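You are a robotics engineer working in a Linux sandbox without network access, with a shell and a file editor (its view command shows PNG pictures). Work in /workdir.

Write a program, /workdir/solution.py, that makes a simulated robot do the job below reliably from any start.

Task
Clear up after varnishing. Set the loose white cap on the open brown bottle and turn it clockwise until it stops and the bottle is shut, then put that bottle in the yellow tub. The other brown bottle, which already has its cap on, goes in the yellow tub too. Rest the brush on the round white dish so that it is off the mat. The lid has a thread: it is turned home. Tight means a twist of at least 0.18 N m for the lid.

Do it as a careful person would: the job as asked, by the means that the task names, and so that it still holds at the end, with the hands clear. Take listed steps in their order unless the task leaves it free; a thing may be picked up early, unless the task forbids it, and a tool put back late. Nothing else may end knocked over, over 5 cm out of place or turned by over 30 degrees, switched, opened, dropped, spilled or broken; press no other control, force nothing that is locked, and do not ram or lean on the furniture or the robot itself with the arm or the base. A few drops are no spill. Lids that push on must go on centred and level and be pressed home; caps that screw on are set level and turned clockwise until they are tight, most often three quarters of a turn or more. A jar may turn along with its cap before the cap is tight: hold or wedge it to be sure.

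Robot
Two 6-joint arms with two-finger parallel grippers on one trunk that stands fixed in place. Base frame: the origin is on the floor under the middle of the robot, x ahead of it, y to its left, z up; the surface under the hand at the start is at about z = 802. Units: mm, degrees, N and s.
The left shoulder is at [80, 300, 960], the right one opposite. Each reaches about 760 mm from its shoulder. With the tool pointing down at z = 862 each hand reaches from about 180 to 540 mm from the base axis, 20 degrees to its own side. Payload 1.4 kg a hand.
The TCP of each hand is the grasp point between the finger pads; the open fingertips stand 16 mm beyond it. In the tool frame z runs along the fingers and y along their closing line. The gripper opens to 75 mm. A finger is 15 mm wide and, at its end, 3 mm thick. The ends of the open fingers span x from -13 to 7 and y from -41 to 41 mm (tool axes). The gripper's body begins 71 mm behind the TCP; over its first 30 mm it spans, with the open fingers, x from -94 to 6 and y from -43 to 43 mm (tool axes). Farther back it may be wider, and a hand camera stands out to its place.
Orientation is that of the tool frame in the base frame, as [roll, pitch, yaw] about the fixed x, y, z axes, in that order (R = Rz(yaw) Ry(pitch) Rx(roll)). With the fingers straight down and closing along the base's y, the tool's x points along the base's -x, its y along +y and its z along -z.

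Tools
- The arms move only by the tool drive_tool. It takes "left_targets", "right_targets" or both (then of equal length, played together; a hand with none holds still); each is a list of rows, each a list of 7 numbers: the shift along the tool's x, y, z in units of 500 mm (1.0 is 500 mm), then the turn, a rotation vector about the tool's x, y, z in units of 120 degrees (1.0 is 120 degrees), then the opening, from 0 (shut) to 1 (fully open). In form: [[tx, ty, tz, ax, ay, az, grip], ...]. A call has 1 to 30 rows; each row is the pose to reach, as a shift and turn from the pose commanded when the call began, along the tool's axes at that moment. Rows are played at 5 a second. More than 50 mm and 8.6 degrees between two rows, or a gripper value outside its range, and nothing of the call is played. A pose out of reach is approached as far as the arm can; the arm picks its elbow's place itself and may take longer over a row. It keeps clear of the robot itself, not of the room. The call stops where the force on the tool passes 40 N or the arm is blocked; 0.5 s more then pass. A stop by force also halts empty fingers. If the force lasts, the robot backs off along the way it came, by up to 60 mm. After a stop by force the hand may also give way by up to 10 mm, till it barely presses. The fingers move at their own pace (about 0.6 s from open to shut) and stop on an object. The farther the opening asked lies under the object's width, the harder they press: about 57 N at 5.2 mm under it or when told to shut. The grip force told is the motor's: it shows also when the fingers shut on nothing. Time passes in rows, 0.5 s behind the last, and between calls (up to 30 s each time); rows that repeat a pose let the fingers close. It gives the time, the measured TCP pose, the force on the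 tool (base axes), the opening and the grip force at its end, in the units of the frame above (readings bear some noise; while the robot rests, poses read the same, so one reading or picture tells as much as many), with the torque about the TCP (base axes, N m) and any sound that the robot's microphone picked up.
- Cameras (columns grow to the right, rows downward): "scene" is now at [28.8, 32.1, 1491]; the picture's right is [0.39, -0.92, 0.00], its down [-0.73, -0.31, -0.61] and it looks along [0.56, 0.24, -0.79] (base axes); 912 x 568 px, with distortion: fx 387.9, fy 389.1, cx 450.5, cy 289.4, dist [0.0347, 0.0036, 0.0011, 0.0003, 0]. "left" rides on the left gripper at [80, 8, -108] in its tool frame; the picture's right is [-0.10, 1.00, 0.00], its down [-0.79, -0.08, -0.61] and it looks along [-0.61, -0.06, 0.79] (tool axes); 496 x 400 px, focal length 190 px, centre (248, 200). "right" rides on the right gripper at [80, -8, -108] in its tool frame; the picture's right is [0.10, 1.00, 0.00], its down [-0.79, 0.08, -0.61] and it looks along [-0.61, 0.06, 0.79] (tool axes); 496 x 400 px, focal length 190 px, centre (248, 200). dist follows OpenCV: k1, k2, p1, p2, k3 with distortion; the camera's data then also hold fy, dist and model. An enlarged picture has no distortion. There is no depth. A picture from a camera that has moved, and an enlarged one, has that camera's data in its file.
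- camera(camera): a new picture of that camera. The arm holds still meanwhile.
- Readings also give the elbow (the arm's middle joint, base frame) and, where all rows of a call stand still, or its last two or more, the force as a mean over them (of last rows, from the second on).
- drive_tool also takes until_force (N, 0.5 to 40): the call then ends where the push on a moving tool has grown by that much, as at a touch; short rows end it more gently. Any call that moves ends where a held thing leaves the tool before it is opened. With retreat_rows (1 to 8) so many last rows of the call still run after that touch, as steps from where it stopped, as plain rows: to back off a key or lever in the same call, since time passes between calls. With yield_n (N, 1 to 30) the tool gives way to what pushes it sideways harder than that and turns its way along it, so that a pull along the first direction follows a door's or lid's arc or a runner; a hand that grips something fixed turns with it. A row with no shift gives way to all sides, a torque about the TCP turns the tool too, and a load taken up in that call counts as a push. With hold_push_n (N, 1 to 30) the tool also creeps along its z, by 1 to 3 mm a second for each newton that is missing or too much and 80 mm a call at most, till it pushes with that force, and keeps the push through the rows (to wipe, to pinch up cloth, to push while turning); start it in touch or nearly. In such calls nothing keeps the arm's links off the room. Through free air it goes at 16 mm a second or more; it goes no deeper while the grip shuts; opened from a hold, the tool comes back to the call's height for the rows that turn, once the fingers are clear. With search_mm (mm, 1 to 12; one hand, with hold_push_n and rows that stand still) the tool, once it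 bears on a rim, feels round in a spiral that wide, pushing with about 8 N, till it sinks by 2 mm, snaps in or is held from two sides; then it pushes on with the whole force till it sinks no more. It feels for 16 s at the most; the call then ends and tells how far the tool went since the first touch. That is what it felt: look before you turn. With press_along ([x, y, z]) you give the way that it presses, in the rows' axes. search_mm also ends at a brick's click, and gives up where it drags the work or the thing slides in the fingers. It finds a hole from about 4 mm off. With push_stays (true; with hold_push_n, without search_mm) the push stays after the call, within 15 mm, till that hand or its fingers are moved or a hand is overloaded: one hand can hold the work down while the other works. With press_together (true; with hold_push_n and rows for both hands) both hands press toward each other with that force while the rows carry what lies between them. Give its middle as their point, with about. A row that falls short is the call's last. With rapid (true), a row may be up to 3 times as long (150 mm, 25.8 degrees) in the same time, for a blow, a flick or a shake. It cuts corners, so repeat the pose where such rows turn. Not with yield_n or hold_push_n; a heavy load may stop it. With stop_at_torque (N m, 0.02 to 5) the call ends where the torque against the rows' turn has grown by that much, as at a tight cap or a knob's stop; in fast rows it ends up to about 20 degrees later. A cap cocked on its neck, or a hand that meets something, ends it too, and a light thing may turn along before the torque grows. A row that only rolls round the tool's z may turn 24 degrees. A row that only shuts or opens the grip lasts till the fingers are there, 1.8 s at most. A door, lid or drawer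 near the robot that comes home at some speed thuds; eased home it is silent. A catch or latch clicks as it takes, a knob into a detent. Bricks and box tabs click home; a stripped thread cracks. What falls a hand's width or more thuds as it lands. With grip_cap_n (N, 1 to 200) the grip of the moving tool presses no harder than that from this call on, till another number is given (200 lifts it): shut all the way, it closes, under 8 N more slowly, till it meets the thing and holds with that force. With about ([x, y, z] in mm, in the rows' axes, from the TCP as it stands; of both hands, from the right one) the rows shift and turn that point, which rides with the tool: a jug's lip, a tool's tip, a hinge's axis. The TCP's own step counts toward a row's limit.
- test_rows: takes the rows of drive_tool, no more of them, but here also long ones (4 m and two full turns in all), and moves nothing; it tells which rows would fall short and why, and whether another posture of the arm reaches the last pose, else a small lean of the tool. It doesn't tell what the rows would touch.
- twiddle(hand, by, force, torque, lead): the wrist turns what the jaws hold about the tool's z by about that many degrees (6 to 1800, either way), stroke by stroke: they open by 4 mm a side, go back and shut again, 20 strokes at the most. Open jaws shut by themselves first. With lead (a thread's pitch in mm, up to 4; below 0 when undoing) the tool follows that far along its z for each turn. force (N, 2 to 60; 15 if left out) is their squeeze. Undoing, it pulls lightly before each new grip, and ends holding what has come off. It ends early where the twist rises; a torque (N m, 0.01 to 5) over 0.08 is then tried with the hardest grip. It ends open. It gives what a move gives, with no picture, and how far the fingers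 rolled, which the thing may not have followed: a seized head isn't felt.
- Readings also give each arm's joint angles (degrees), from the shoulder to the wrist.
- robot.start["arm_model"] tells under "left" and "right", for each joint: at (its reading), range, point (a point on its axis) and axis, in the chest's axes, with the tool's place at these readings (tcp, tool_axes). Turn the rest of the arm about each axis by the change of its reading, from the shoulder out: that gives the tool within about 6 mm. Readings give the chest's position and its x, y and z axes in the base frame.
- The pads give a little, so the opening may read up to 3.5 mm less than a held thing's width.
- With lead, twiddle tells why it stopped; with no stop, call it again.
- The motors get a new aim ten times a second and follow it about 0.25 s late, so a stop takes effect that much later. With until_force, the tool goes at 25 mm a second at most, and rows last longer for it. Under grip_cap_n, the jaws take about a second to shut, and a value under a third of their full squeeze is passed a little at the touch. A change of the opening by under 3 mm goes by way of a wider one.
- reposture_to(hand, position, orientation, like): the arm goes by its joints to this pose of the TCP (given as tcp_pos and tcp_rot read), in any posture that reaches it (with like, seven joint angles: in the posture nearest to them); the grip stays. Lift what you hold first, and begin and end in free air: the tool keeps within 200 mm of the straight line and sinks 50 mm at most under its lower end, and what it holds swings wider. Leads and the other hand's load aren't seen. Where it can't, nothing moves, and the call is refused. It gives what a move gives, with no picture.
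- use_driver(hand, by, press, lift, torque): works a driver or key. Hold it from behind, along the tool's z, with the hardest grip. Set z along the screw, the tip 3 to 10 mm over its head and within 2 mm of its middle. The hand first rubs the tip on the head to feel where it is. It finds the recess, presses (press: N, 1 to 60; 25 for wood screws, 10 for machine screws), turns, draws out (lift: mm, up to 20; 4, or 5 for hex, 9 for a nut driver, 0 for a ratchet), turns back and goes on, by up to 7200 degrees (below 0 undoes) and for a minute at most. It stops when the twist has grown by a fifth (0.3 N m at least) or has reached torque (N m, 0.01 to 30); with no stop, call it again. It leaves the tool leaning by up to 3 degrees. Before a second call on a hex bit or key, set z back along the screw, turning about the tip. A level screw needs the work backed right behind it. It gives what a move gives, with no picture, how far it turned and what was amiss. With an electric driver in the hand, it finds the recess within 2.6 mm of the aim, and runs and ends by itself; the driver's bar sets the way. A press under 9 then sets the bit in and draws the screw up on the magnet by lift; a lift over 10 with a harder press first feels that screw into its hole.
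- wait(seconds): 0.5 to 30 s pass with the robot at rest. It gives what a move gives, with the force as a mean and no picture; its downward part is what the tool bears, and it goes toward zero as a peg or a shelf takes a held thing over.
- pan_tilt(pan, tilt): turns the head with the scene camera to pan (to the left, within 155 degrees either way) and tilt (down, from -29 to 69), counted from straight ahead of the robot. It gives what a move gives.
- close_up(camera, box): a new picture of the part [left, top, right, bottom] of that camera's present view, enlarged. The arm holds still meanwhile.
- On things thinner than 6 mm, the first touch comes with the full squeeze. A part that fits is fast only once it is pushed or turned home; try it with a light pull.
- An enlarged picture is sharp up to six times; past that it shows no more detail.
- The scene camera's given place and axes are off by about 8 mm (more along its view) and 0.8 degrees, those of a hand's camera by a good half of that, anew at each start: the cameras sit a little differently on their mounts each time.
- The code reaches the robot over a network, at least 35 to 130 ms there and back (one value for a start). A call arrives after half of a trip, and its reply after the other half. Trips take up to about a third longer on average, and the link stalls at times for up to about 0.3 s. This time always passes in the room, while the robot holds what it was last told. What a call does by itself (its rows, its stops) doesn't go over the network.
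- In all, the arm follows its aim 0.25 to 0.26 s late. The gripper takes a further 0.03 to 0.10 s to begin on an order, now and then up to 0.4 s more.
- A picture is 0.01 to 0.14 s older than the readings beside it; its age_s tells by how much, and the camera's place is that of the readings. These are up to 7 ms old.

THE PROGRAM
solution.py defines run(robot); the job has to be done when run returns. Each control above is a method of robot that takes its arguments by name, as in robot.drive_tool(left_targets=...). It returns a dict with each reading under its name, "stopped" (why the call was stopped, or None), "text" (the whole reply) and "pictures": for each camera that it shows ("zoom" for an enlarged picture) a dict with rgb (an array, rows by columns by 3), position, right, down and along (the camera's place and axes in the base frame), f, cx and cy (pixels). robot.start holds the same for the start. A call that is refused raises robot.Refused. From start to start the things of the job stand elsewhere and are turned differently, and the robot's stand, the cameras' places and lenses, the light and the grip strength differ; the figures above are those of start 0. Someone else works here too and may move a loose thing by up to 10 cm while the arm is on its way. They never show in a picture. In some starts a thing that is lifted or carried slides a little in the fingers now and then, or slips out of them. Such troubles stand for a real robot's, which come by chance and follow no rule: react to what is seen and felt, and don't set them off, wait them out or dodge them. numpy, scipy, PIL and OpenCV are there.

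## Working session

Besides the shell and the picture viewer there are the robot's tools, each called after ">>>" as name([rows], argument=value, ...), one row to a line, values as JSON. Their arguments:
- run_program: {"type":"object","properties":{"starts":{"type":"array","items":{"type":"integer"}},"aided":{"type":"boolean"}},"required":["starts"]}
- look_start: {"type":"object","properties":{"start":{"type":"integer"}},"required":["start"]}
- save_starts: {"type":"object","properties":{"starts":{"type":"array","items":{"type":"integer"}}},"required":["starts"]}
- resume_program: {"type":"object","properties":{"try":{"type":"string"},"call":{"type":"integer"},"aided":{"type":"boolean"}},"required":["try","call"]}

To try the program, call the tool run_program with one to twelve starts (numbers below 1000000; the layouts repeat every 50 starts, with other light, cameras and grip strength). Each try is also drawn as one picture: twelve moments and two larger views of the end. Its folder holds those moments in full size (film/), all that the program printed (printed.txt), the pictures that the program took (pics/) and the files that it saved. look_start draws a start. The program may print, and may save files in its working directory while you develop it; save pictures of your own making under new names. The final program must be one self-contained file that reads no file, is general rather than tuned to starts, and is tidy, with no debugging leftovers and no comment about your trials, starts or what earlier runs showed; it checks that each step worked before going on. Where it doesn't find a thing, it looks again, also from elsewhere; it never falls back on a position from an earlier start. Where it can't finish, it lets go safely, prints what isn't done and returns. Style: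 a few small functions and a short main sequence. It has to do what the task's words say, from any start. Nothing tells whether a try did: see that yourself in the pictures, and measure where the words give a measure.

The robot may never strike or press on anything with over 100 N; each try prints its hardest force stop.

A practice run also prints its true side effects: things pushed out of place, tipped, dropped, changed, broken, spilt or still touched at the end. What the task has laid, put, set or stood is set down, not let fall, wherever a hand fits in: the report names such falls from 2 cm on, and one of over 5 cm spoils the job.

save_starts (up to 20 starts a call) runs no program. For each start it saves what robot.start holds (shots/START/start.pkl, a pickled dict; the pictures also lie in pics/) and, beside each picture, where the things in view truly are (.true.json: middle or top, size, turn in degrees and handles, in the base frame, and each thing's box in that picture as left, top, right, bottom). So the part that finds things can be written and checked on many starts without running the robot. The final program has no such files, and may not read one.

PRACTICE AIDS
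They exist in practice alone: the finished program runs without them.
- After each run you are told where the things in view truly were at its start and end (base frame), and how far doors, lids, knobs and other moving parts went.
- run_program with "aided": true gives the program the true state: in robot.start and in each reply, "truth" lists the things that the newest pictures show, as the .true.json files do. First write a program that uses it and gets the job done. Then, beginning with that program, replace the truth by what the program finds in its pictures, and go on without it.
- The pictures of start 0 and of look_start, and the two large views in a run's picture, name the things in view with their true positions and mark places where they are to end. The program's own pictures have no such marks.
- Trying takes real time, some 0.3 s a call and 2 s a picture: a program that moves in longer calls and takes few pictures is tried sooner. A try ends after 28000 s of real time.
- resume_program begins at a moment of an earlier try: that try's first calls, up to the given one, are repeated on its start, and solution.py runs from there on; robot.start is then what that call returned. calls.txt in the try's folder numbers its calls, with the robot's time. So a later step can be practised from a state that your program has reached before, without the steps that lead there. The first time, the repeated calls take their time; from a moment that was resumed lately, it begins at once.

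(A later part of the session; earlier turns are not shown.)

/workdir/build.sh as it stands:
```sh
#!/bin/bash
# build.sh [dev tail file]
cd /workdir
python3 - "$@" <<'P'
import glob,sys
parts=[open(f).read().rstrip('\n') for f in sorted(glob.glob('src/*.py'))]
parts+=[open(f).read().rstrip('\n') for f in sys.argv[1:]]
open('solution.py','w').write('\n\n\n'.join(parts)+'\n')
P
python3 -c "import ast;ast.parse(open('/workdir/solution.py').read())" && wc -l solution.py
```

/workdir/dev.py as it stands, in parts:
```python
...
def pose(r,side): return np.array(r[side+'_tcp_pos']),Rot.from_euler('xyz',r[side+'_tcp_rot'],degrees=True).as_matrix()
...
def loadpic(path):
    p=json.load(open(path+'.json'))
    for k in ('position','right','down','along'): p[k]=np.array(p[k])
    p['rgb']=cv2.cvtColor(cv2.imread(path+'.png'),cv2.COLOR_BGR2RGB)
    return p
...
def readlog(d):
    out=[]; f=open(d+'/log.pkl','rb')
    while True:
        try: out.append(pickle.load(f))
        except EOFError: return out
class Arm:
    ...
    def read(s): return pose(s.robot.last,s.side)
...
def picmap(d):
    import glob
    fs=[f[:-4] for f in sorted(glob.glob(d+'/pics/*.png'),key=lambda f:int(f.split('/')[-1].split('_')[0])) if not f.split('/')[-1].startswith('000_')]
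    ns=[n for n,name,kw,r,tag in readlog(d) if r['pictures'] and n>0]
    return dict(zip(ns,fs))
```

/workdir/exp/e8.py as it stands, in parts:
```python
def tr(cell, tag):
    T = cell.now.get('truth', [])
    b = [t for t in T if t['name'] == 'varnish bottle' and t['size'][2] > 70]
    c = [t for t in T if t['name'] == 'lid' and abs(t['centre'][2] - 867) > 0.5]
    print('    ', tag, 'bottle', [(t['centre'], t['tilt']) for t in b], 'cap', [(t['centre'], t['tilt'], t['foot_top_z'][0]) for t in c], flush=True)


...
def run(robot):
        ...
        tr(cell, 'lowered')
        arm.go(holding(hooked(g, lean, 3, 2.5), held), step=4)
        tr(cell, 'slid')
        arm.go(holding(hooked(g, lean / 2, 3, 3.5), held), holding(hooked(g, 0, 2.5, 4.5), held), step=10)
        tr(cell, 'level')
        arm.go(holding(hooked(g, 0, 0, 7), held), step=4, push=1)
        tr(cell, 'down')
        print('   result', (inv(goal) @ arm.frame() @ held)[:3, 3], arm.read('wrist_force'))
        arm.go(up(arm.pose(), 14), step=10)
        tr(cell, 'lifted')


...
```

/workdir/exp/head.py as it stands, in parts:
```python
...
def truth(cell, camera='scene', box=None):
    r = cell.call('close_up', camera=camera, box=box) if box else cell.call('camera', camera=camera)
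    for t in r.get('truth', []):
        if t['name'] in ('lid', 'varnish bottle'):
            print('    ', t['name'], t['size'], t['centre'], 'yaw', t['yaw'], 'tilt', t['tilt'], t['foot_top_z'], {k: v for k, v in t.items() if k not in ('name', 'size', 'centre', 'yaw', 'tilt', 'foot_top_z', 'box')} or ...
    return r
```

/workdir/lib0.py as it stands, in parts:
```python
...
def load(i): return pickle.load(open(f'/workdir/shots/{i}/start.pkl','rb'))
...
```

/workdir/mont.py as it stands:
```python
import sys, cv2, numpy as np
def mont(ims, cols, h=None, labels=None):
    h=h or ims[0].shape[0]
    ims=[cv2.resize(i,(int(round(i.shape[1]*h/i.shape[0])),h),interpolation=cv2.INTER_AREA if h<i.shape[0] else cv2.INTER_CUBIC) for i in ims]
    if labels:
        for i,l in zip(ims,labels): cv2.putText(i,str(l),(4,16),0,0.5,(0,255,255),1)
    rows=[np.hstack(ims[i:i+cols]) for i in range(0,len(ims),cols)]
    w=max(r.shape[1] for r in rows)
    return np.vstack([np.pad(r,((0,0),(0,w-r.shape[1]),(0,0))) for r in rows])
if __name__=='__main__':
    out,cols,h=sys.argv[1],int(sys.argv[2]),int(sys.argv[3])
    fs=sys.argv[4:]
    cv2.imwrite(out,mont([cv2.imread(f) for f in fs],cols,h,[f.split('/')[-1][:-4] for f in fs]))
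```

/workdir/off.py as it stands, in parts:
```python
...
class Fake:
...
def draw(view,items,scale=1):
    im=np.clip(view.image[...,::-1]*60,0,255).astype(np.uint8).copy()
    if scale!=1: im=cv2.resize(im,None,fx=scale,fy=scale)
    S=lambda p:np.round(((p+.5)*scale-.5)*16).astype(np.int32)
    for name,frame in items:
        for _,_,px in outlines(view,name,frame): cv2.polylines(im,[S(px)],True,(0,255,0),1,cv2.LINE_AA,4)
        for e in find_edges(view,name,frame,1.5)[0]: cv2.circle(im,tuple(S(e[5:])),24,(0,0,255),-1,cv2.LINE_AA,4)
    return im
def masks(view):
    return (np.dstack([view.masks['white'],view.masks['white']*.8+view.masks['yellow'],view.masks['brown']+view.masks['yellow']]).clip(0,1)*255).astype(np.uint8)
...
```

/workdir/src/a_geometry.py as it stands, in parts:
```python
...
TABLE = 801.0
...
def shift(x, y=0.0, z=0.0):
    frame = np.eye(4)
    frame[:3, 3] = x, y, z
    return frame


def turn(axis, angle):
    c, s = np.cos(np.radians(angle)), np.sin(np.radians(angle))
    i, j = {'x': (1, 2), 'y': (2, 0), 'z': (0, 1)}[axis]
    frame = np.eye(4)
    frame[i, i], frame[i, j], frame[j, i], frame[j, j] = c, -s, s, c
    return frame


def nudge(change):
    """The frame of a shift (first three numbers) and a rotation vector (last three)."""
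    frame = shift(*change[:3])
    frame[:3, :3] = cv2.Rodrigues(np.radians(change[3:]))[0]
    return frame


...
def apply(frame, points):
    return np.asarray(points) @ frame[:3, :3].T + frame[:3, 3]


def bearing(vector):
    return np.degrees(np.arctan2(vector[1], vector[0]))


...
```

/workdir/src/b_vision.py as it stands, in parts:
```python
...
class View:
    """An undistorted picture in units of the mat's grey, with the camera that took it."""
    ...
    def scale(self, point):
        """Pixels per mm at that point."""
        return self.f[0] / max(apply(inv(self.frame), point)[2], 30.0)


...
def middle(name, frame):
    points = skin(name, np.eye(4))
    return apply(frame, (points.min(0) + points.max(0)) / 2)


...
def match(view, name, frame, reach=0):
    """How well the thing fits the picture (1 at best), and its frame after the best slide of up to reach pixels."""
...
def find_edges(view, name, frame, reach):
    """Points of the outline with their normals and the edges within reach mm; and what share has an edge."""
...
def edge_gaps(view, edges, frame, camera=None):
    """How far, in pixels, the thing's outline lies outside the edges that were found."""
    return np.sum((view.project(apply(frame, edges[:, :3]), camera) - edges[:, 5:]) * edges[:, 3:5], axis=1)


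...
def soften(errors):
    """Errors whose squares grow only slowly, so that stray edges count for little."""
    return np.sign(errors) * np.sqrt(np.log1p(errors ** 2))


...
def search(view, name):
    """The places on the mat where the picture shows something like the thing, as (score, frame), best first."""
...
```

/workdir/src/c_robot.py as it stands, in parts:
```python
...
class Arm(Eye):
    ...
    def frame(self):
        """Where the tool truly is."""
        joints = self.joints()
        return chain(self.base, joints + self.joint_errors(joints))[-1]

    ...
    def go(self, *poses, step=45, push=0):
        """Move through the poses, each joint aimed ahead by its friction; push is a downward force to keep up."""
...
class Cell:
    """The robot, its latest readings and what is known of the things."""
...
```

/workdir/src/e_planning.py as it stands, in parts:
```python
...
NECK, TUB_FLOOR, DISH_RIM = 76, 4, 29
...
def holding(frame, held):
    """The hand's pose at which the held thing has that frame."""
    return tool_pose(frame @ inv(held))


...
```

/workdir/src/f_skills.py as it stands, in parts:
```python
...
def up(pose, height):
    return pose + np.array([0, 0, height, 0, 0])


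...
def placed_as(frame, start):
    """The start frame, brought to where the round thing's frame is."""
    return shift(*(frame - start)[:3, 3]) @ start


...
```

>>> resume_program(try="017_start0", call=172, aided=true)

```text
start 0: the program crashed; ended at 276 s after 14 calls; force stops 0; side effects: varnish/cap is still touched; picture: runs/018_start0/film.png
truly, at the start (base frame, mm): varnish bottle middle [390.0, 131.0, 839.0], turned 77.0 degrees; yellow parts tub middle [634.0, 196.0, 829.0], turned 53.0 degrees; varnish bottle middle [410.0, 244.0, 835.0], turned -90.0 degrees; glue brush middle [384.0, 379.0, 808.0], turned 50.0 degrees; glue dish middle [592.0, 465.0, 816.0], turned 127.0 degrees; lid middle [410.0, 244.0, 867.0], turned -90.0 degrees; lid middle [530.0, 4.0, 807.0], turned -90.0 degrees; taped riser block middle [602.0, 662.0, 881.0], turned -90.0 degrees
truly, at the end (base frame, mm): varnish bottle middle [389.0, 133.0, 856.0], turned 81.0 degrees; yellow parts tub middle [634.0, 196.0, 829.0], turned 53.0 degrees; varnish bottle middle [410.0, 244.0, 835.0], turned -90.0 degrees; glue brush middle [384.0, 379.0, 808.0], turned 50.0 degrees; glue dish middle [592.0, 465.0, 816.0], turned 127.0 degrees; lid middle [389.0, 133.0, 895.0], turned -62.0 degrees; lid middle [410.0, 244.0, 867.0], turned -90.0 degrees; long spacer block middle [570.0, -436.0, 825.0], turned -90.0 degrees
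/workdir/runs/017_start0/over.pkl
trial 20 0 0
   aim: bottle [ 0.26  0.96 -0.08] cap [ 3.33 -0.73  0.12] 0.9166666666666666
   settled 2 [-0.87  0.24 -0.77 -0.03 -0.22]
     lowered bottle [([392.0, 131.0, 839.0], 0)] cap [([383.0, 130.0, 882.0], 20, 872.0)]
     slid bottle [([392.0, 131.0, 840.0], 0)] cap [([388.0, 131.0, 883.0], 21, 872.0)]
     level bottle [([391.0, 132.0, 840.0], 1)] cap [([391.0, 132.0, 879.0], 1, 873.0)]
     down bottle [([391.0, 132.0, 840.0], 1)] cap [([391.0, 132.0, 879.0], 1, 873.0)]
   result [ 0.09 -0.89 -5.8 ] [ 4.  -1.9  2. ]
     lifted bottle [([390.0, 133.0, 852.0], 0)] cap [([390.0, 132.0, 891.0], 0, 885.0)]
trial 20 0 0
   aim: bottle None cap [0.16 0.56 0.02] 0.7708333333333334
Traceback (most recent call last):
  File "solution.py", line 1309, in run
    aim_cap(cell, arm)
    ~~~~~~~^^^^^^^^^^^
  File "solution.py", line 1088, in aim_cap
    raise Trouble('the open bottle is not under the cap')
<run_path>.Trouble: the open bottle is not under the cap
```

```bash
cd /workdir && python3 - <<'P'
s=open('exp/e8.py').read()
s=s.replace("""        arm.go(up(arm.pose(), 14), step=10)
""","""        cap = placed_as(arm.frame() @ held, goal)
        if cap[2, 3] < TABLE + NECK - 3.5:
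            arm.go(*[holding(cap @ turn('z', a) @ shift(0, 0, 1), held) for a in (15, 30, 45)], step=20, push=2)
            tr(cell, 'undone')
        arm.go(up(arm.pose(), 14), step=10)
""")
open('exp/e8.py','w').write(s)
P
./build.sh exp/head.py exp/e8.py
```

```text
1332 solution.py
```

>>> resume_program(try="017_start0", call=172, aided=true)

```text
start 0: the program crashed; ended at 292 s after 18 calls; force stops 0; side effects: varnish/cap is still touched; picture: runs/019_start0/film.png
truly, at the start (base frame, mm): varnish bottle middle [390.0, 131.0, 839.0], turned 77.0 degrees; yellow parts tub middle [634.0, 196.0, 829.0], turned 53.0 degrees; varnish bottle middle [410.0, 244.0, 835.0], turned -90.0 degrees; glue brush middle [384.0, 379.0, 808.0], turned 50.0 degrees; glue dish middle [592.0, 465.0, 816.0], turned 127.0 degrees; lid middle [410.0, 244.0, 867.0], turned -90.0 degrees; lid middle [530.0, 4.0, 807.0], turned -90.0 degrees; taped riser block middle [602.0, 662.0, 881.0], turned -90.0 degrees
truly, at the end (base frame, mm): varnish bottle middle [387.0, 131.0, 856.0], turned 77.0 degrees; yellow parts tub middle [634.0, 196.0, 829.0], turned 53.0 degrees; varnish bottle middle [410.0, 244.0, 835.0], turned -90.0 degrees; glue brush middle [384.0, 379.0, 808.0], turned 50.0 degrees; glue dish middle [592.0, 465.0, 816.0], turned 127.0 degrees; lid middle [387.0, 131.0, 895.0], turned -62.0 degrees; lid middle [410.0, 244.0, 867.0], turned -90.0 degrees; long spacer block middle [570.0, -436.0, 825.0], turned -90.0 degrees
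/workdir/runs/017_start0/over.pkl
trial 20 0 0
   aim: bottle [ 0.37  1.59 -0.04] cap [ 3.44 -0.04  0.1 ] 0.8541666666666666
   settled 3 [-0.06 -0.57  0.21  0.01 -0.  ]
     lowered bottle [([392.0, 131.0, 839.0], 0)] cap [([384.0, 129.0, 883.0], 21, 873.0)]
     slid bottle [([395.0, 131.0, 840.0], 4)] cap [([388.0, 131.0, 882.0], 21, 872.0)]
     level bottle [([392.0, 132.0, 840.0], 1)] cap [([392.0, 132.0, 879.0], 1, 873.0)]
     down bottle [([392.0, 132.0, 840.0], 0)] cap [([392.0, 132.0, 879.0], 0, 873.0)]
   result [ 0.34 -0.95 -5.7 ] [ 4.  -1.7  0.5]
     undone bottle [([387.0, 127.0, 840.0], 1)] cap [([388.0, 127.0, 879.0], 1, 873.0)]
     lifted bottle [([387.0, 127.0, 851.0], 1)] cap [([387.0, 127.0, 890.0], 1, 885.0)]
trial 20 0 0
   aim: bottle None cap [-0.33  0.2   0.01] 0.8541666666666666
Traceback (most recent call last):
  File "solution.py", line 1309, in run
    aim_cap(cell, arm)
    ~~~~~~~^^^^^^^^^^^
  File "solution.py", line 1088, in aim_cap
    raise Trouble('the open bottle is not under the cap')
<run_path>.Trouble: the open bottle is not under the cap
```

```bash
cd /workdir && cat > scan.py <<'P'
exec(open('off.py').read())
def scan(d):
    L=dev.readlog(d); last={}
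    for i in range(len(L)-1):
        n,name,kw,r,_=L[i]; tag=L[i+1][4]
        T=r.get('truth')
        if not T or not tag: continue
        cur={}
        for t in T:
            k={'varnish bottle':'open' if t['size'][2]>70 else 'shut','yellow parts tub':'tub','glue brush':'brush','glue dish':'dish'}.get(t['name'])
            if k: cur[k]=t
        lids=[t for t in T if t['name']=='lid']
        if 'shut' in cur or 'shut' in last:
            sh=np.array((cur.get('shut') or last['shut'][0])['centre'])
            lids=[t for t in lids if not 28<norm(np.array(t['centre'])-sh)<35]
        if len(lids)==1: cur['cap']=lids[0]
        for k,t in cur.items():
            c=np.array(t['centre'])
            hands={s:(fr,r.get(s+'_finger_gap')) for s,(fr,ld) in tag['arms'].items()}
            s=min(hands,key=lambda s:norm(hands[s][0][:3,3]-c)); loc=apply(inv(hands[s][0]),c)
            ld=tag['arms'][s][1]
            if k in last:
                t0,loc0,s0,n0=last[k]; mv=norm(c-t0['centre'])
                if mv>4 and norm(loc-loc0)>5 and (ld is None or norm(loc)>70):
                    print(f"  {n0}->{n} t{r.get('clock')} {name} {k} moved {mv:.0f} {t0['centre']}->{t['centre']} yaw {t0['yaw']}->{t['yaw']} tilt {t['tilt']}; {s0} hand was {norm(loc0):.0f} off, now {s} {norm(loc):.0f} off at {hands[s][0][:3,3].round()} {r.get('stopped') or ''}")
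                elif ld is not None and norm(loc)<70 and s==s0 and mv>3 and norm(loc-loc0)>2.8:
                    print(f"  {n0}->{n} t{r.get('clock')} {k} SLID in {s} {loc0.round(1)} -> {loc.round(1)} tilt {t0['tilt']}->{t['tilt']} moved {mv:.0f} {r.get('stopped') or ''}")
            last[k]=(t,loc,s,n)
if __name__=='__main__':
    for d in sys.argv[1:]:
        print(d); scan(d)
P
python3 scan.py runs/017_* 2>&1 | cut -c1-250
```

```text
runs/017_start0
  58->59 t113.2 cap SLID in left [ 8.8 -3.6  8.1] -> [9.9 0.2 6.6] tilt 1->1 moved 190 
  138->139 t205.2 cap SLID in left [10.2 -0.4  6.3] -> [10.1 -3.5  5.7] tilt 0->0 moved 131 
  169->170 t251.9 cap SLID in left [ 9.9 -2.5  7.5] -> [9.5 0.7 7.5] tilt 0->0 moved 125 
  247->248 t341.8 open SLID in left [32.2 -2.  44.2] -> [25.7 -6.  41.6] tilt 0->1 moved 7 
  247->248 t341.8 cap SLID in left [ 9.  -0.3  6.8] -> [ 7.7 -5.5  8.1] tilt 1->0 moved 9 
  251->252 t356.3 open SLID in left [23.8 -5.6 43.5] -> [27.1 -5.2 41.9] tilt 0->1 moved 77 
  251->252 t356.3 cap SLID in left [ 4.7 -5.7  9.5] -> [ 8.4 -5.5  7.7] tilt 0->1 moved 78 
  325->326 t506.2 shut SLID in left [31.7  1.2 22.3] -> [28.4 -6.2 21.7] tilt 1->1 moved 230 
  350->351 t538.0 drive_tool brush moved 87 [384.0, 379.0, 808.0]->[460.0, 337.0, 808.0] yaw 50.0->41.0 tilt 0; left hand was 123 off, now left 116 off at [347. 334. 833.] 
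  377->378 t571.6 brush SLID in left [-45.7   0.2  38.8] -> [-46.2  -3.1  37.7] tilt 3->3 moved 168 
runs/017_start1
  93->94 t166.5 cap SLID in right [12.5  3.9  3.6] -> [8.9 9.1 7.5] tilt 1->1 moved 207 
  166->167 t265.3 open SLID in right [40.  -0.  30.4] -> [38.   4.8 30.9] tilt 0->0 moved 226 
  166->167 t265.3 cap SLID in right [13.   0.   3.7] -> [11.6  4.8  3.6] tilt 0->0 moved 227 
runs/017_start14
runs/017_start20
  64->65 t111.9 cap SLID in right [ 13.1 -11.2   4.4] -> [15.4 -2.6  1.1] tilt 0->1 moved 111 
  207->208 t296.9 open SLID in right [ 27.7 -15.1  43. ] -> [35.9 -9.9 35.2] tilt 4->0 moved 128 
  207->208 t296.9 cap SLID in right [  5.3 -15.   12.2] -> [ 13.  -10.2   4.8] tilt 4->0 moved 127 
  208->209 t300.7 open SLID in right [35.9 -9.9 35.2] -> [39.   1.6 32.1] tilt 0->0 moved 117 
  208->209 t300.7 cap SLID in right [ 13.  -10.2   4.8] -> [15.6  1.4  0.8] tilt 0->0 moved 117 
  227->228 t342.0 cap SLID in right [16.   7.   9.5] -> [17.7  0.8 10.2] tilt 1->0 moved 3 
  251->252 t378.8 cap SLID in right [14.  12.2 13.3] -> [18.1  7.8 14. ] tilt 1->1 moved 3 
  268->269 t421.8 open SLID in right [37.1  3.2 13.2] -> [40.4  2.2 11.3] tilt 1->1 moved 354 
  268->269 t421.8 cap SLID in right [ 6.8  2.1 -6.2] -> [10.   1.3 -8.1] tilt 1->1 moved 354 
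  301->302 t470.2 shut SLID in right [37.  -4.   8.5] -> [37.1  7.7  9.3] tilt 1->1 moved 241 
Traceback (most recent call last):
  File "/workdir/scan.py", line 31, in <module>
    print(d); scan(d)
              ~~~~^^^
  File "/workdir/scan.py", line 10, in scan
    k={'varnish bottle':'open' if t['size'][2]>70 else 'shut','yellow parts tub':'tub','glue brush':'brush','glue dish':'dish'}.get(t['name'])
                                  ~^^^^^^^^
KeyError: 'size'
```

```bash
cd /workdir && cat >> off.py <<'P'
def at_call(d,L,pm,n):
    """cell as it was at call n (with that call's reply) and the call's picture as a View"""
    _,name,kw,r,tag=L[n]
    now=next(L[k][3] for k in range(n,-1,-1) if 'head pan, tilt' in L[k][3])
    cell=Cell(Fake(now)); cell.belief.mean=tag['mean']; cell.belief.slots=tag['slots']; cell.things=dict(tag['things'])
    for a in cell.arms: a.load=tag['arms'][a.name][1]
    view=None
    if r['pictures']:
        eye={'scene':cell.head,'right':cell.arms[0],'left':cell.arms[1]}[kw['camera']]
        view=View(dev.loadpic(pm[n]),eye)
    return cell,view
def truth_of(r):
    cur={}
    T=[t for t in r.get('truth',[]) if 'size' in t]
    for t in T:
        k={'varnish bottle':'open' if t['size'][2]>70 else 'shut','yellow parts tub':'tub','glue brush':'brush','glue dish':'dish'}.get(t['name'])
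        if k: cur[k]=t
    lids=[t for t in T if t['name']=='lid']
    if 'shut' in cur: lids=[t for t in lids if not 28<norm(np.array(t['centre'])-cur['shut']['centre'])<35]
    else: lids=[t for t in lids if abs(t['centre'][2]-867)>.5]
    if len(lids)==1: cur['cap']=lids[0]
    return cur
P
cat > t28.py <<'P'
exec(open('off.py').read())
import glob
def refine2(view,name,frame,freedom,reaches,sw):
    def moved(change): return shift(*centre) @ nudge(change[:6] * freedom) @ shift(*-centre) @ frame
    def misfit(change):
        swell = sw * change[6] * view.scale(centre)
        return np.r_[soften((edge_gaps(view, edges, moved(change)) + swell) / noise), change]
    centre, change = middle(name, frame), np.zeros(7)
    for reach in reaches:
        edges, _ = find_edges(view, name, moved(change), reach)
        if len(edges) >= 8:
            noise = max(0.4, 0.15 * reach * view.scale(centre))
            change = least_squares(misfit, change, max_nfev=12).x
    return moved(change), sw*change[6]
S=[]
for d in sorted(glob.glob('runs/017_*')):
    L=dev.readlog(d); pm=dev.picmap(d)
    for n,name,kw,r,tag in L:
        if name=='close_up' and kw['camera']!='scene' and tag['arms'][kw['camera']][1] and tag['arms'][kw['camera']][1][0]=='cap':
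            fr,ld=tag['arms'][kw['camera']]
            if 'open bottle' in tag['things'] and norm((fr@ld[1]-tag['things']['open bottle'])[:3,3]-[0,0,88])<6:
                T=truth_of(r)
                if 'cap' in T and 'open' in T: S.append((d,n,*at_call(d,L,pm,n),T))
print(len(S))
for zf,sw in ((0.2,.3),(3,.3),(3,.1),(3,.03)):
    E=[]
    for d,n,cell,v,T in S:
        arm=v.eye; b=cell.things['open bottle']; c=arm.frame()@arm.load[1]
        b,s1=refine2(v,'open bottle',match(v,'open bottle',b,20)[1],np.array([5,5,zf,0,0,0]),(4,2,1,0.6),sw)
        c,s2=refine2(v,'cap',c,np.array([5,5,zf,0,0,0]),(4,2,1,0.6),sw)
        rel=(c-b)[:3,3]+[0,0,5.5-38]; tru=np.array(T['cap']['centre'])-T['open']['centre']
        e=apply(turn('z',-arm.pose()[3]),rel-tru); E.append(e)
        if sw==.1: print(d[-7:],n,f'tilt {arm.pose()[4]:.0f}',e,'bz %.1f'%(b[2,3]-TABLE),'held',(inv(arm.frame())@c)[:3,3],'swell %.2f %.2f'%(s1,s2), T['cap']['tilt'])
    E=np.array(E); print(zf,sw,'mean',E.mean(0),'sd',E.std(0))
P
python3 t28.py
```

```text
48
0.2 0.3 mean [ 0.37  0.07 -0.61] sd [2.62 0.55 1.05]
3 0.3 mean [-1.9  -0.07  0.32] sd [1.99 0.43 0.87]
_start0 64 tilt 36 [-1.6  -0.65 -0.2 ] bz -0.6 held [ 5.16 -0.26 17.27] swell 0.00 -0.03 1
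_start0 69 tilt 37 [-1.96  0.27 -0.11] bz -0.3 held [ 5.39 -0.12 16.87] swell 0.01 -0.04 0
_start0 86 tilt 37 [-2.21  0.45  0.44] bz -0.3 held [ 5.69  0.06 16.62] swell 0.01 -0.03 0
_start0 92 tilt 37 [-0.66 -0.42  0.3 ] bz -0.3 held [ 5.18 -0.39 16.8 ] swell 0.01 -0.02 0
_start0 102 tilt 37 [-0.75 -0.15 -0.26] bz -0.4 held [ 5.44 -0.08 17.2 ] swell 0.03 -0.03 0
_start0 111 tilt 37 [-1.37 -0.28  0.5 ] bz -0.4 held [ 5.75 -0.44 17.21] swell -0.00 -0.04 0
_start0 117 tilt 37 [-0.84 -0.34 -0.26] bz -0.4 held [ 5.33 -0.16 17.44] swell -0.01 -0.04 1
_start0 131 tilt 37 [-1.22  0.46  0.23] bz -0.3 held [ 5.34 -0.04 16.99] swell 0.00 -0.04 0
_start0 175 tilt 30 [-0.97  0.65  0.41] bz -1.0 held [ 4.34  0.   17.62] swell -0.05 0.01 0
_start0 192 tilt 30 [0.02 0.31 0.24] bz -0.7 held [ 4.55 -0.11 17.95] swell -0.03 0.03 0
_start0 198 tilt 30 [-1.49 -0.94  0.04] bz -0.7 held [ 4.53  0.18 17.24] swell -0.05 0.02 0
_start0 208 tilt 30 [-0.58 -0.8   0.48] bz -0.5 held [ 3.76  0.07 17.81] swell -0.03 0.04 0
_start0 217 tilt 30 [-1.02 -0.81 -0.39] bz -0.3 held [ 3.73 -0.2  17.22] swell -0.01 0.06 0
_start0 227 tilt 30 [-0.9  -1.02 -0.31] bz -0.5 held [ 4.08 -0.25 17.8 ] swell -0.05 0.05 0
_start0 241 tilt 30 [-0.44 -0.39 -0.32] bz -0.5 held [ 4.33 -0.12 17.78] swell -0.03 0.04 0
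_start1 99 tilt 44 [-3.22 -0.31  0.21] bz 0.4 held [ 8.67  0.8  14.51] swell 0.03 -0.06 1
_start1 104 tilt 44 [-3.64  0.51  0.93] bz 0.5 held [ 8.93  0.67 14.16] swell -0.02 -0.10 1
_start1 112 tilt 44 [-2.63  0.12 -0.09] bz 0.5 held [ 8.18  0.97 14.93] swell -0.05 -0.05 1
_start1 123 tilt 44 [-3.65  0.03  0.24] bz 0.6 held [ 9.04  0.8  13.58] swell -0.03 0.04 1
_start1 128 tilt 44 [-3.5  -0.45  0.59] bz 0.5 held [ 8.47  0.89 14.17] swell 0.05 -0.08 1
_start1 139 tilt 44 [-3.92 -0.05  0.95] bz 0.4 held [ 8.52  1.09 14.46] swell -0.04 -0.08 1
_start1 145 tilt 44 [-3.45  0.    1.34] bz 0.3 held [ 7.27  0.67 13.67] swell 0.08 -0.05 1
_start1 156 tilt 44 [-2.65  0.15  0.84] bz 0.2 held [ 7.91  0.78 15.8 ] swell 0.07 0.02 2
start20 70 tilt 43 [-0.17 -0.05 -0.67] bz 1.0 held [ 5.65  0.59 17.  ] swell -0.01 -0.07 1
start20 75 tilt 44 [-1.13  0.05 -0.  ] bz 0.8 held [ 5.55  0.6  17.33] swell 0.02 -0.07 0
start20 90 tilt 44 [-0.64  0.15  0.33] bz 1.1 held [ 5.46 -0.07 17.08] swell -0.02 -0.06 0
start20 100 tilt 44 [-0.64  0.74 -0.23] bz 1.0 held [ 5.56  0.5  17.47] swell -0.01 -0.06 0
start20 107 tilt 44 [-0.08  0.88 -0.72] bz 1.1 held [ 5.44  0.45 17.39] swell -0.01 -0.07 0
start20 115 tilt 44 [-0.09  0.28 -0.65] bz 1.3 held [ 5.44  0.41 17.09] swell -0.03 -0.07 0
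start20 123 tilt 44 [-0.29 -0.01 -0.05] bz 1.0 held [ 5.35  0.29 17.34] swell -0.01 -0.05 1
start20 131 tilt 44 [-0.55  0.29 -0.25] bz 1.0 held [ 5.54  0.62 16.88] swell -0.01 -0.10 1
start20 170 tilt 36 [-0.23 -0.17 -0.48] bz 0.9 held [ 5.83  0.26 16.98] swell -0.08 -0.04 0
start20 177 tilt 36 [-0.53 -0.39 -0.05] bz 1.1 held [ 5.69  0.07 17.03] swell -0.04 -0.00 0
start20 188 tilt 37 [-1.25  0.28  0.24] bz 0.9 held [ 6.19  0.13 16.78] swell -0.07 -0.03 0
start24 62 tilt 20 [ 0.37  0.17 -0.72] bz -1.3 held [ 4.55  0.36 19.11] swell -0.09 -0.03 1
start24 67 tilt 20 [ 0.24  0.29 -0.25] bz -1.1 held [ 4.27  0.46 18.94] swell -0.08 -0.04 1
start24 72 tilt 20 [ 0.14  0.73 -1.27] bz -1.1 held [ 4.45  0.72 19.15] swell -0.06 -0.03 1
start24 77 tilt 20 [ 0.66 -0.32 -0.16] bz -1.2 held [ 4.49  0.7  18.96] swell -0.08 -0.02 1
start24 83 tilt 20 [-0.17 -0.22 -0.33] bz -1.3 held [ 4.4   0.99 18.58] swell -0.06 -0.03 1
_start3 62 tilt 37 [-0.55 -0.28  0.31] bz -1.8 held [ 2.53  1.09 20.72] swell 0.06 -0.02 1
_start3 70 tilt 36 [-1.57  0.2   0.71] bz -0.9 held [ 2.64  0.49 20.17] swell 0.11 -0.00 1
start39 89 tilt 44 [-1.02 -0.11 -0.14] bz -0.5 held [ 5.07 -0.04 17.49] swell -0.02 0.01 0
start39 94 tilt 44 [-1.21 -0.35 -0.16] bz -0.3 held [ 5.15 -0.53 17.31] swell 0.07 0.04 0
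start39 99 tilt 44 [-1.07  0.13  0.29] bz 0.0 held [ 4.93  0.14 17.36] swell 0.01 0.00 0
_start5 65 tilt 10 [-1.37 -0.32  0.57] bz -2.4 held [ 1.24  0.14 21.34] swell -0.01 -0.02 1
_start5 82 tilt 10 [-1.08  0.36  0.87] bz -2.4 held [ 0.95  0.09 20.93] swell 0.02 -0.03 1
_start5 87 tilt 10 [-1.41 -0.05  0.53] bz -2.5 held [ 0.93 -0.04 21.19] swell 0.03 -0.03 1
_start5 94 tilt 10 [-1.68  0.28  0.86] bz -3.0 held [ 1.03  0.22 21.61] swell 0.07 -0.03 1
3 0.1 mean [-1.21 -0.02  0.09] sd [1.13 0.43 0.52]
3 0.03 mean [-0.81  0.02 -0.05] sd [0.98 0.45 0.49]
```

```bash
cd /workdir && cat > t29.py <<'P'
src=open('t28.py').read().split('print(len(S))')[0]
exec(src)
ims=[]
for d,n,cell,v,T in S:
    if (d[-7:],n) in (('_start1',104),('_start0',69),('start20',75),('_start5',82)):
        arm=v.eye; b=cell.things['open bottle']; c=arm.frame()@arm.load[1]
        b,s1=refine2(v,'open bottle',match(v,'open bottle',b,20)[1],np.array([5,5,3,0,0,0]),(4,2,1,0.6),.05)
        c,s2=refine2(v,'cap',c,np.array([5,5,3,0,0,0]),(4,2,1,0.6),.05)
        ims.append(draw(v,[('open bottle',b),('cap',c)],1.6))
print([i.shape for i in ims])
cv2.imwrite('v/aim4.png',np.vstack([np.hstack(ims[:2]),np.hstack(ims[2:])]))
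P
python3 t29.py
```

```text
[(640, 794, 3), (640, 794, 3), (640, 794, 3), (640, 794, 3)]
```

View /workdir/v/aim4.png

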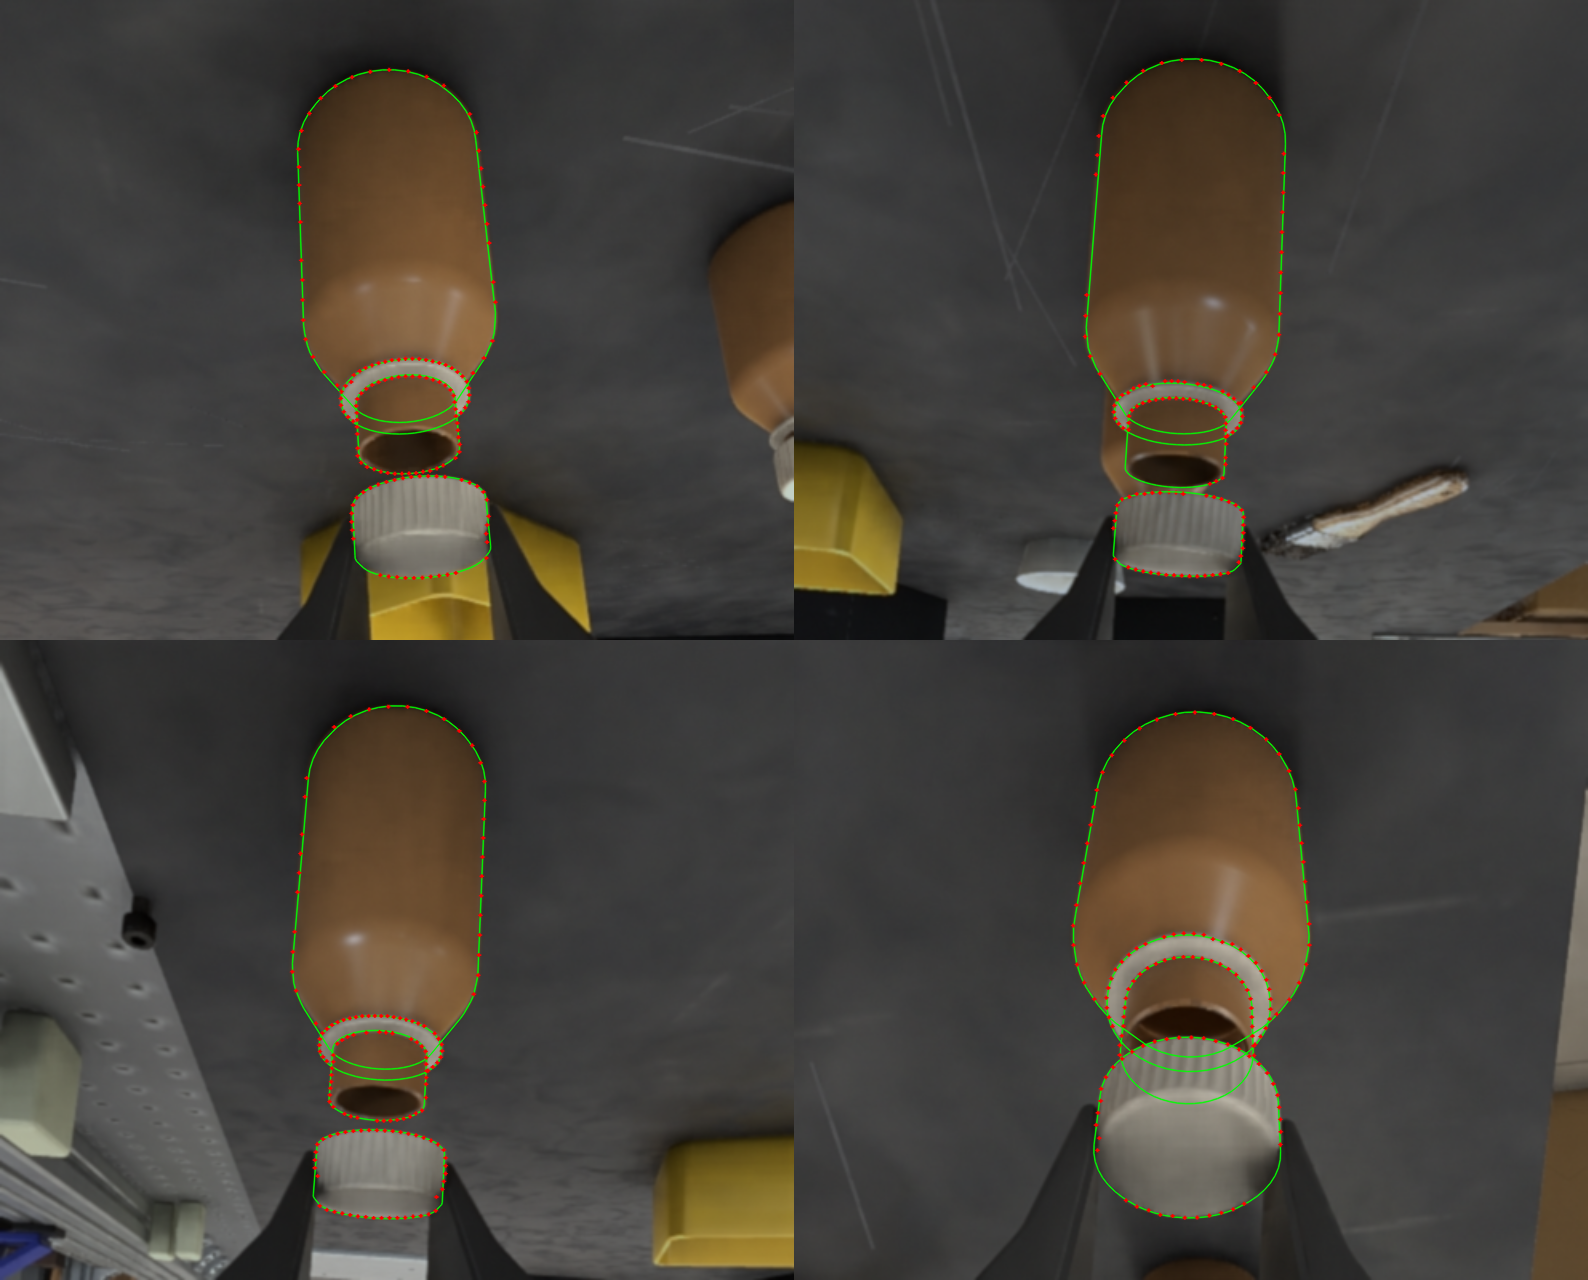

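```bash
cd /workdir && grep -n "tub" runs/017_start1/printed.txt | cut -c1-160 | head -20; grep -n "tub" runs/017_start39/printed.txt | cut -c1-160 | head; cat runs/017_start14/calls.txt | cut -c1-200; python3 - <<'P'
exec(open('/workdir/off.py').read())
L=dev.readlog('/workdir/runs/017_start14')
for n,name,kw,r,tag in L: print(n,name,r.get('right_tcp_pos'),r.get('right_tcp_rot'),r.get('right_joint angles'),r.get('right_wrist_force'),r.get('stopped'))
P
ls runs/017_start14/film runs/017_start1/pics | head -30
```

```text
1:      scene tub credit 0 score 0.23 z -21.1 [768.51 128.41]
15:      left tub credit 0 score 0.08 z 0.0 [786.92 126.69]
18:      left tub credit 0 score 0.42 z 0.7 [804.38 140.55]
21:      right tub credit 0 score 0.40 z 0.9 [803.69 137.03]
25:      right tub credit 0 score 0.48 z 1.7 [809.   136.91]
27:      scene tub credit 0 score 0.56 z -1.2 [803.55 138.78]
40:      right tub credit 0 score 0.44 z -0.8 [803.77 141.63]
41:      right tub credit 0 score 0.48 z 1.1 [808.18 137.74]
42:      left tub credit 0 score 0.08 z 0.0 [783.41 127.06]
43:      left tub credit 0 score 0.23 z 0.6 [802.59 141.08]
44:   unseen ['tub']
109:    return turned(tub_places(cell, name))
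111:  File "solution.py", line 883, in tub_places
112:    tub, places = cell.things['tub'], []
114:KeyError: 'tub'
1:      scene tub credit 0 score 0.58 z 8.7 [ 793.   -118.44]
8:      left tub credit 0 score 0.54 z -4.5 [ 786.05 -114.45]
11:      left tub credit 0 score 0.25 z -5.7 [ 808.14 -127.74]
18:      right tub credit 0 score 0.31 z -0.7 [ 805.08 -134.73]
20:      scene tub credit 0 score 0.54 z 6.0 [ 807.35 -133.26]
31:      right tub credit 0 score 0.38 z -0.9 [ 805.64 -134.75]
32:      left tub credit 0 score 0.38 z 0.3 [ 807.23 -137.41]
33:      left tub credit 0 score 0.23 z 1.4 [ 797.5  -129.28]
34:      left tub credit 0 score 0.52 z 0.2 [ 808.07 -132.21]
35:   unseen ['tub']
1 1.3 s reposture_to
2 2.9 s drive_tool
3 5.8 s drive_tool
0 start [317.4, -542.6, 891.7] [-179.5, 0.3, 179.5] [-38.8, 27.1, 0.0, 91.0, 61.3, 90.2, -38.3] [0.1, 0.5, 0.0] None
1 reposture_to [317.3, -542.7, 891.7] [-179.5, 0.3, 179.5] [-38.8, 27.1, 0.0, 91.0, 61.3, 90.2, -38.3] [-0.9, -0.3, 0.6] None
2 drive_tool [316.5, -542.5, 915.7] [-179.7, 0.3, 179.3] [-38.9, 26.0, 0.0, 87.1, 66.5, 90.1, -38.2] [-0.6, 0.3, -2.7] None
3 drive_tool [213.5, -371.8, 982.6] [179.5, -0.1, 178.5] [-20.6, -13.2, 0.0, 115.7, 77.8, 89.6, -19.1] [-1.3, 0.5, 0.3] stopped in row 13 (right hand): the arm was blocked; the commanded pose is now the measured one
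runs/017_start1/pics:
000_left.json
000_left.png
000_right.json
000_right.png
000_scene.json
000_scene.png
010_scene.json
010_scene.png
011_zoom.json
011_zoom.png
012_zoom.json
012_zoom.png
013_zoom.json
013_zoom.png
014_zoom.json
014_zoom.png
015_zoom.json
015_zoom.png
016_zoom.json
016_zoom.png
017_zoom.json
017_zoom.png
018_zoom.json
018_zoom.png
019_zoom.json
019_zoom.png
020_zoom.json
020_zoom.png
021_zoom.json
```

```bash
cd /workdir && cat > t30.py <<'P'
exec(open('off.py').read())
ims=[]
for d in ('runs/017_start1','runs/017_start39'):
    L=dev.readlog(d); pm=dev.picmap(d); k=0
    for n,name,kw,r,tag in L:
        if name=='camera' and kw['camera']=='scene':
            k+=1
            if k!=2: continue
            cell,v=at_call(d,L,pm,n)
            f=search(v,'tub'); print(d,n,[(round(s,2),fr[:2,3],bearing(fr[:,0])) for s,fr in f], truth_of(r).get('tub'))
    for n,name,kw,r,tag in L:
        if name=='close_up' and kw['camera']=='scene':
            cell,v=at_call(d,L,pm,n)
            if v.masks['yellow'].mean()>0.05 and n>30:
                f=search(v,'tub'); fr=f[0][1]; print(n,f[0][0],match(v,'tub',fr)[0],find_edges(v,'tub',fr,1.5)[1])
                ims.append(np.hstack([draw(v,[('tub',fr)]),masks(v)])); break
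cv2.imwrite('v/tub2.png',np.vstack(ims))
P
python3 t30.py; python3 mont.py v/s14.png 2 450 runs/017_start14/pics/000_scene.png runs/017_start14/film.png
```

```text
runs/017_start1 50 [(np.float64(0.92), array([803.47, 138.75]), np.float64(66.37527780322827))] {'name': 'yellow parts tub', 'centre': [789.0, 136.0, 829.0], 'size': [130.0, 100.0, 55.0], 'yaw': -114.0, 'tilt': 0, 'foot_top_z': [801.0, 856.0]}
52 0.625 0.9145338892240285 0.625
runs/017_start39 43 [(np.float64(0.77), array([ 807.28, -133.48]), np.float64(155.8598801777115))] {'name': 'yellow parts tub', 'centre': [799.0, -123.0, 829.0], 'size': [130.0, 100.0, 55.0], 'yaw': -24.0, 'tilt': 0, 'foot_top_z': [801.0, 856.0]}
45 0.3541666666666667 0.9488443606300087 0.3541666666666667
```

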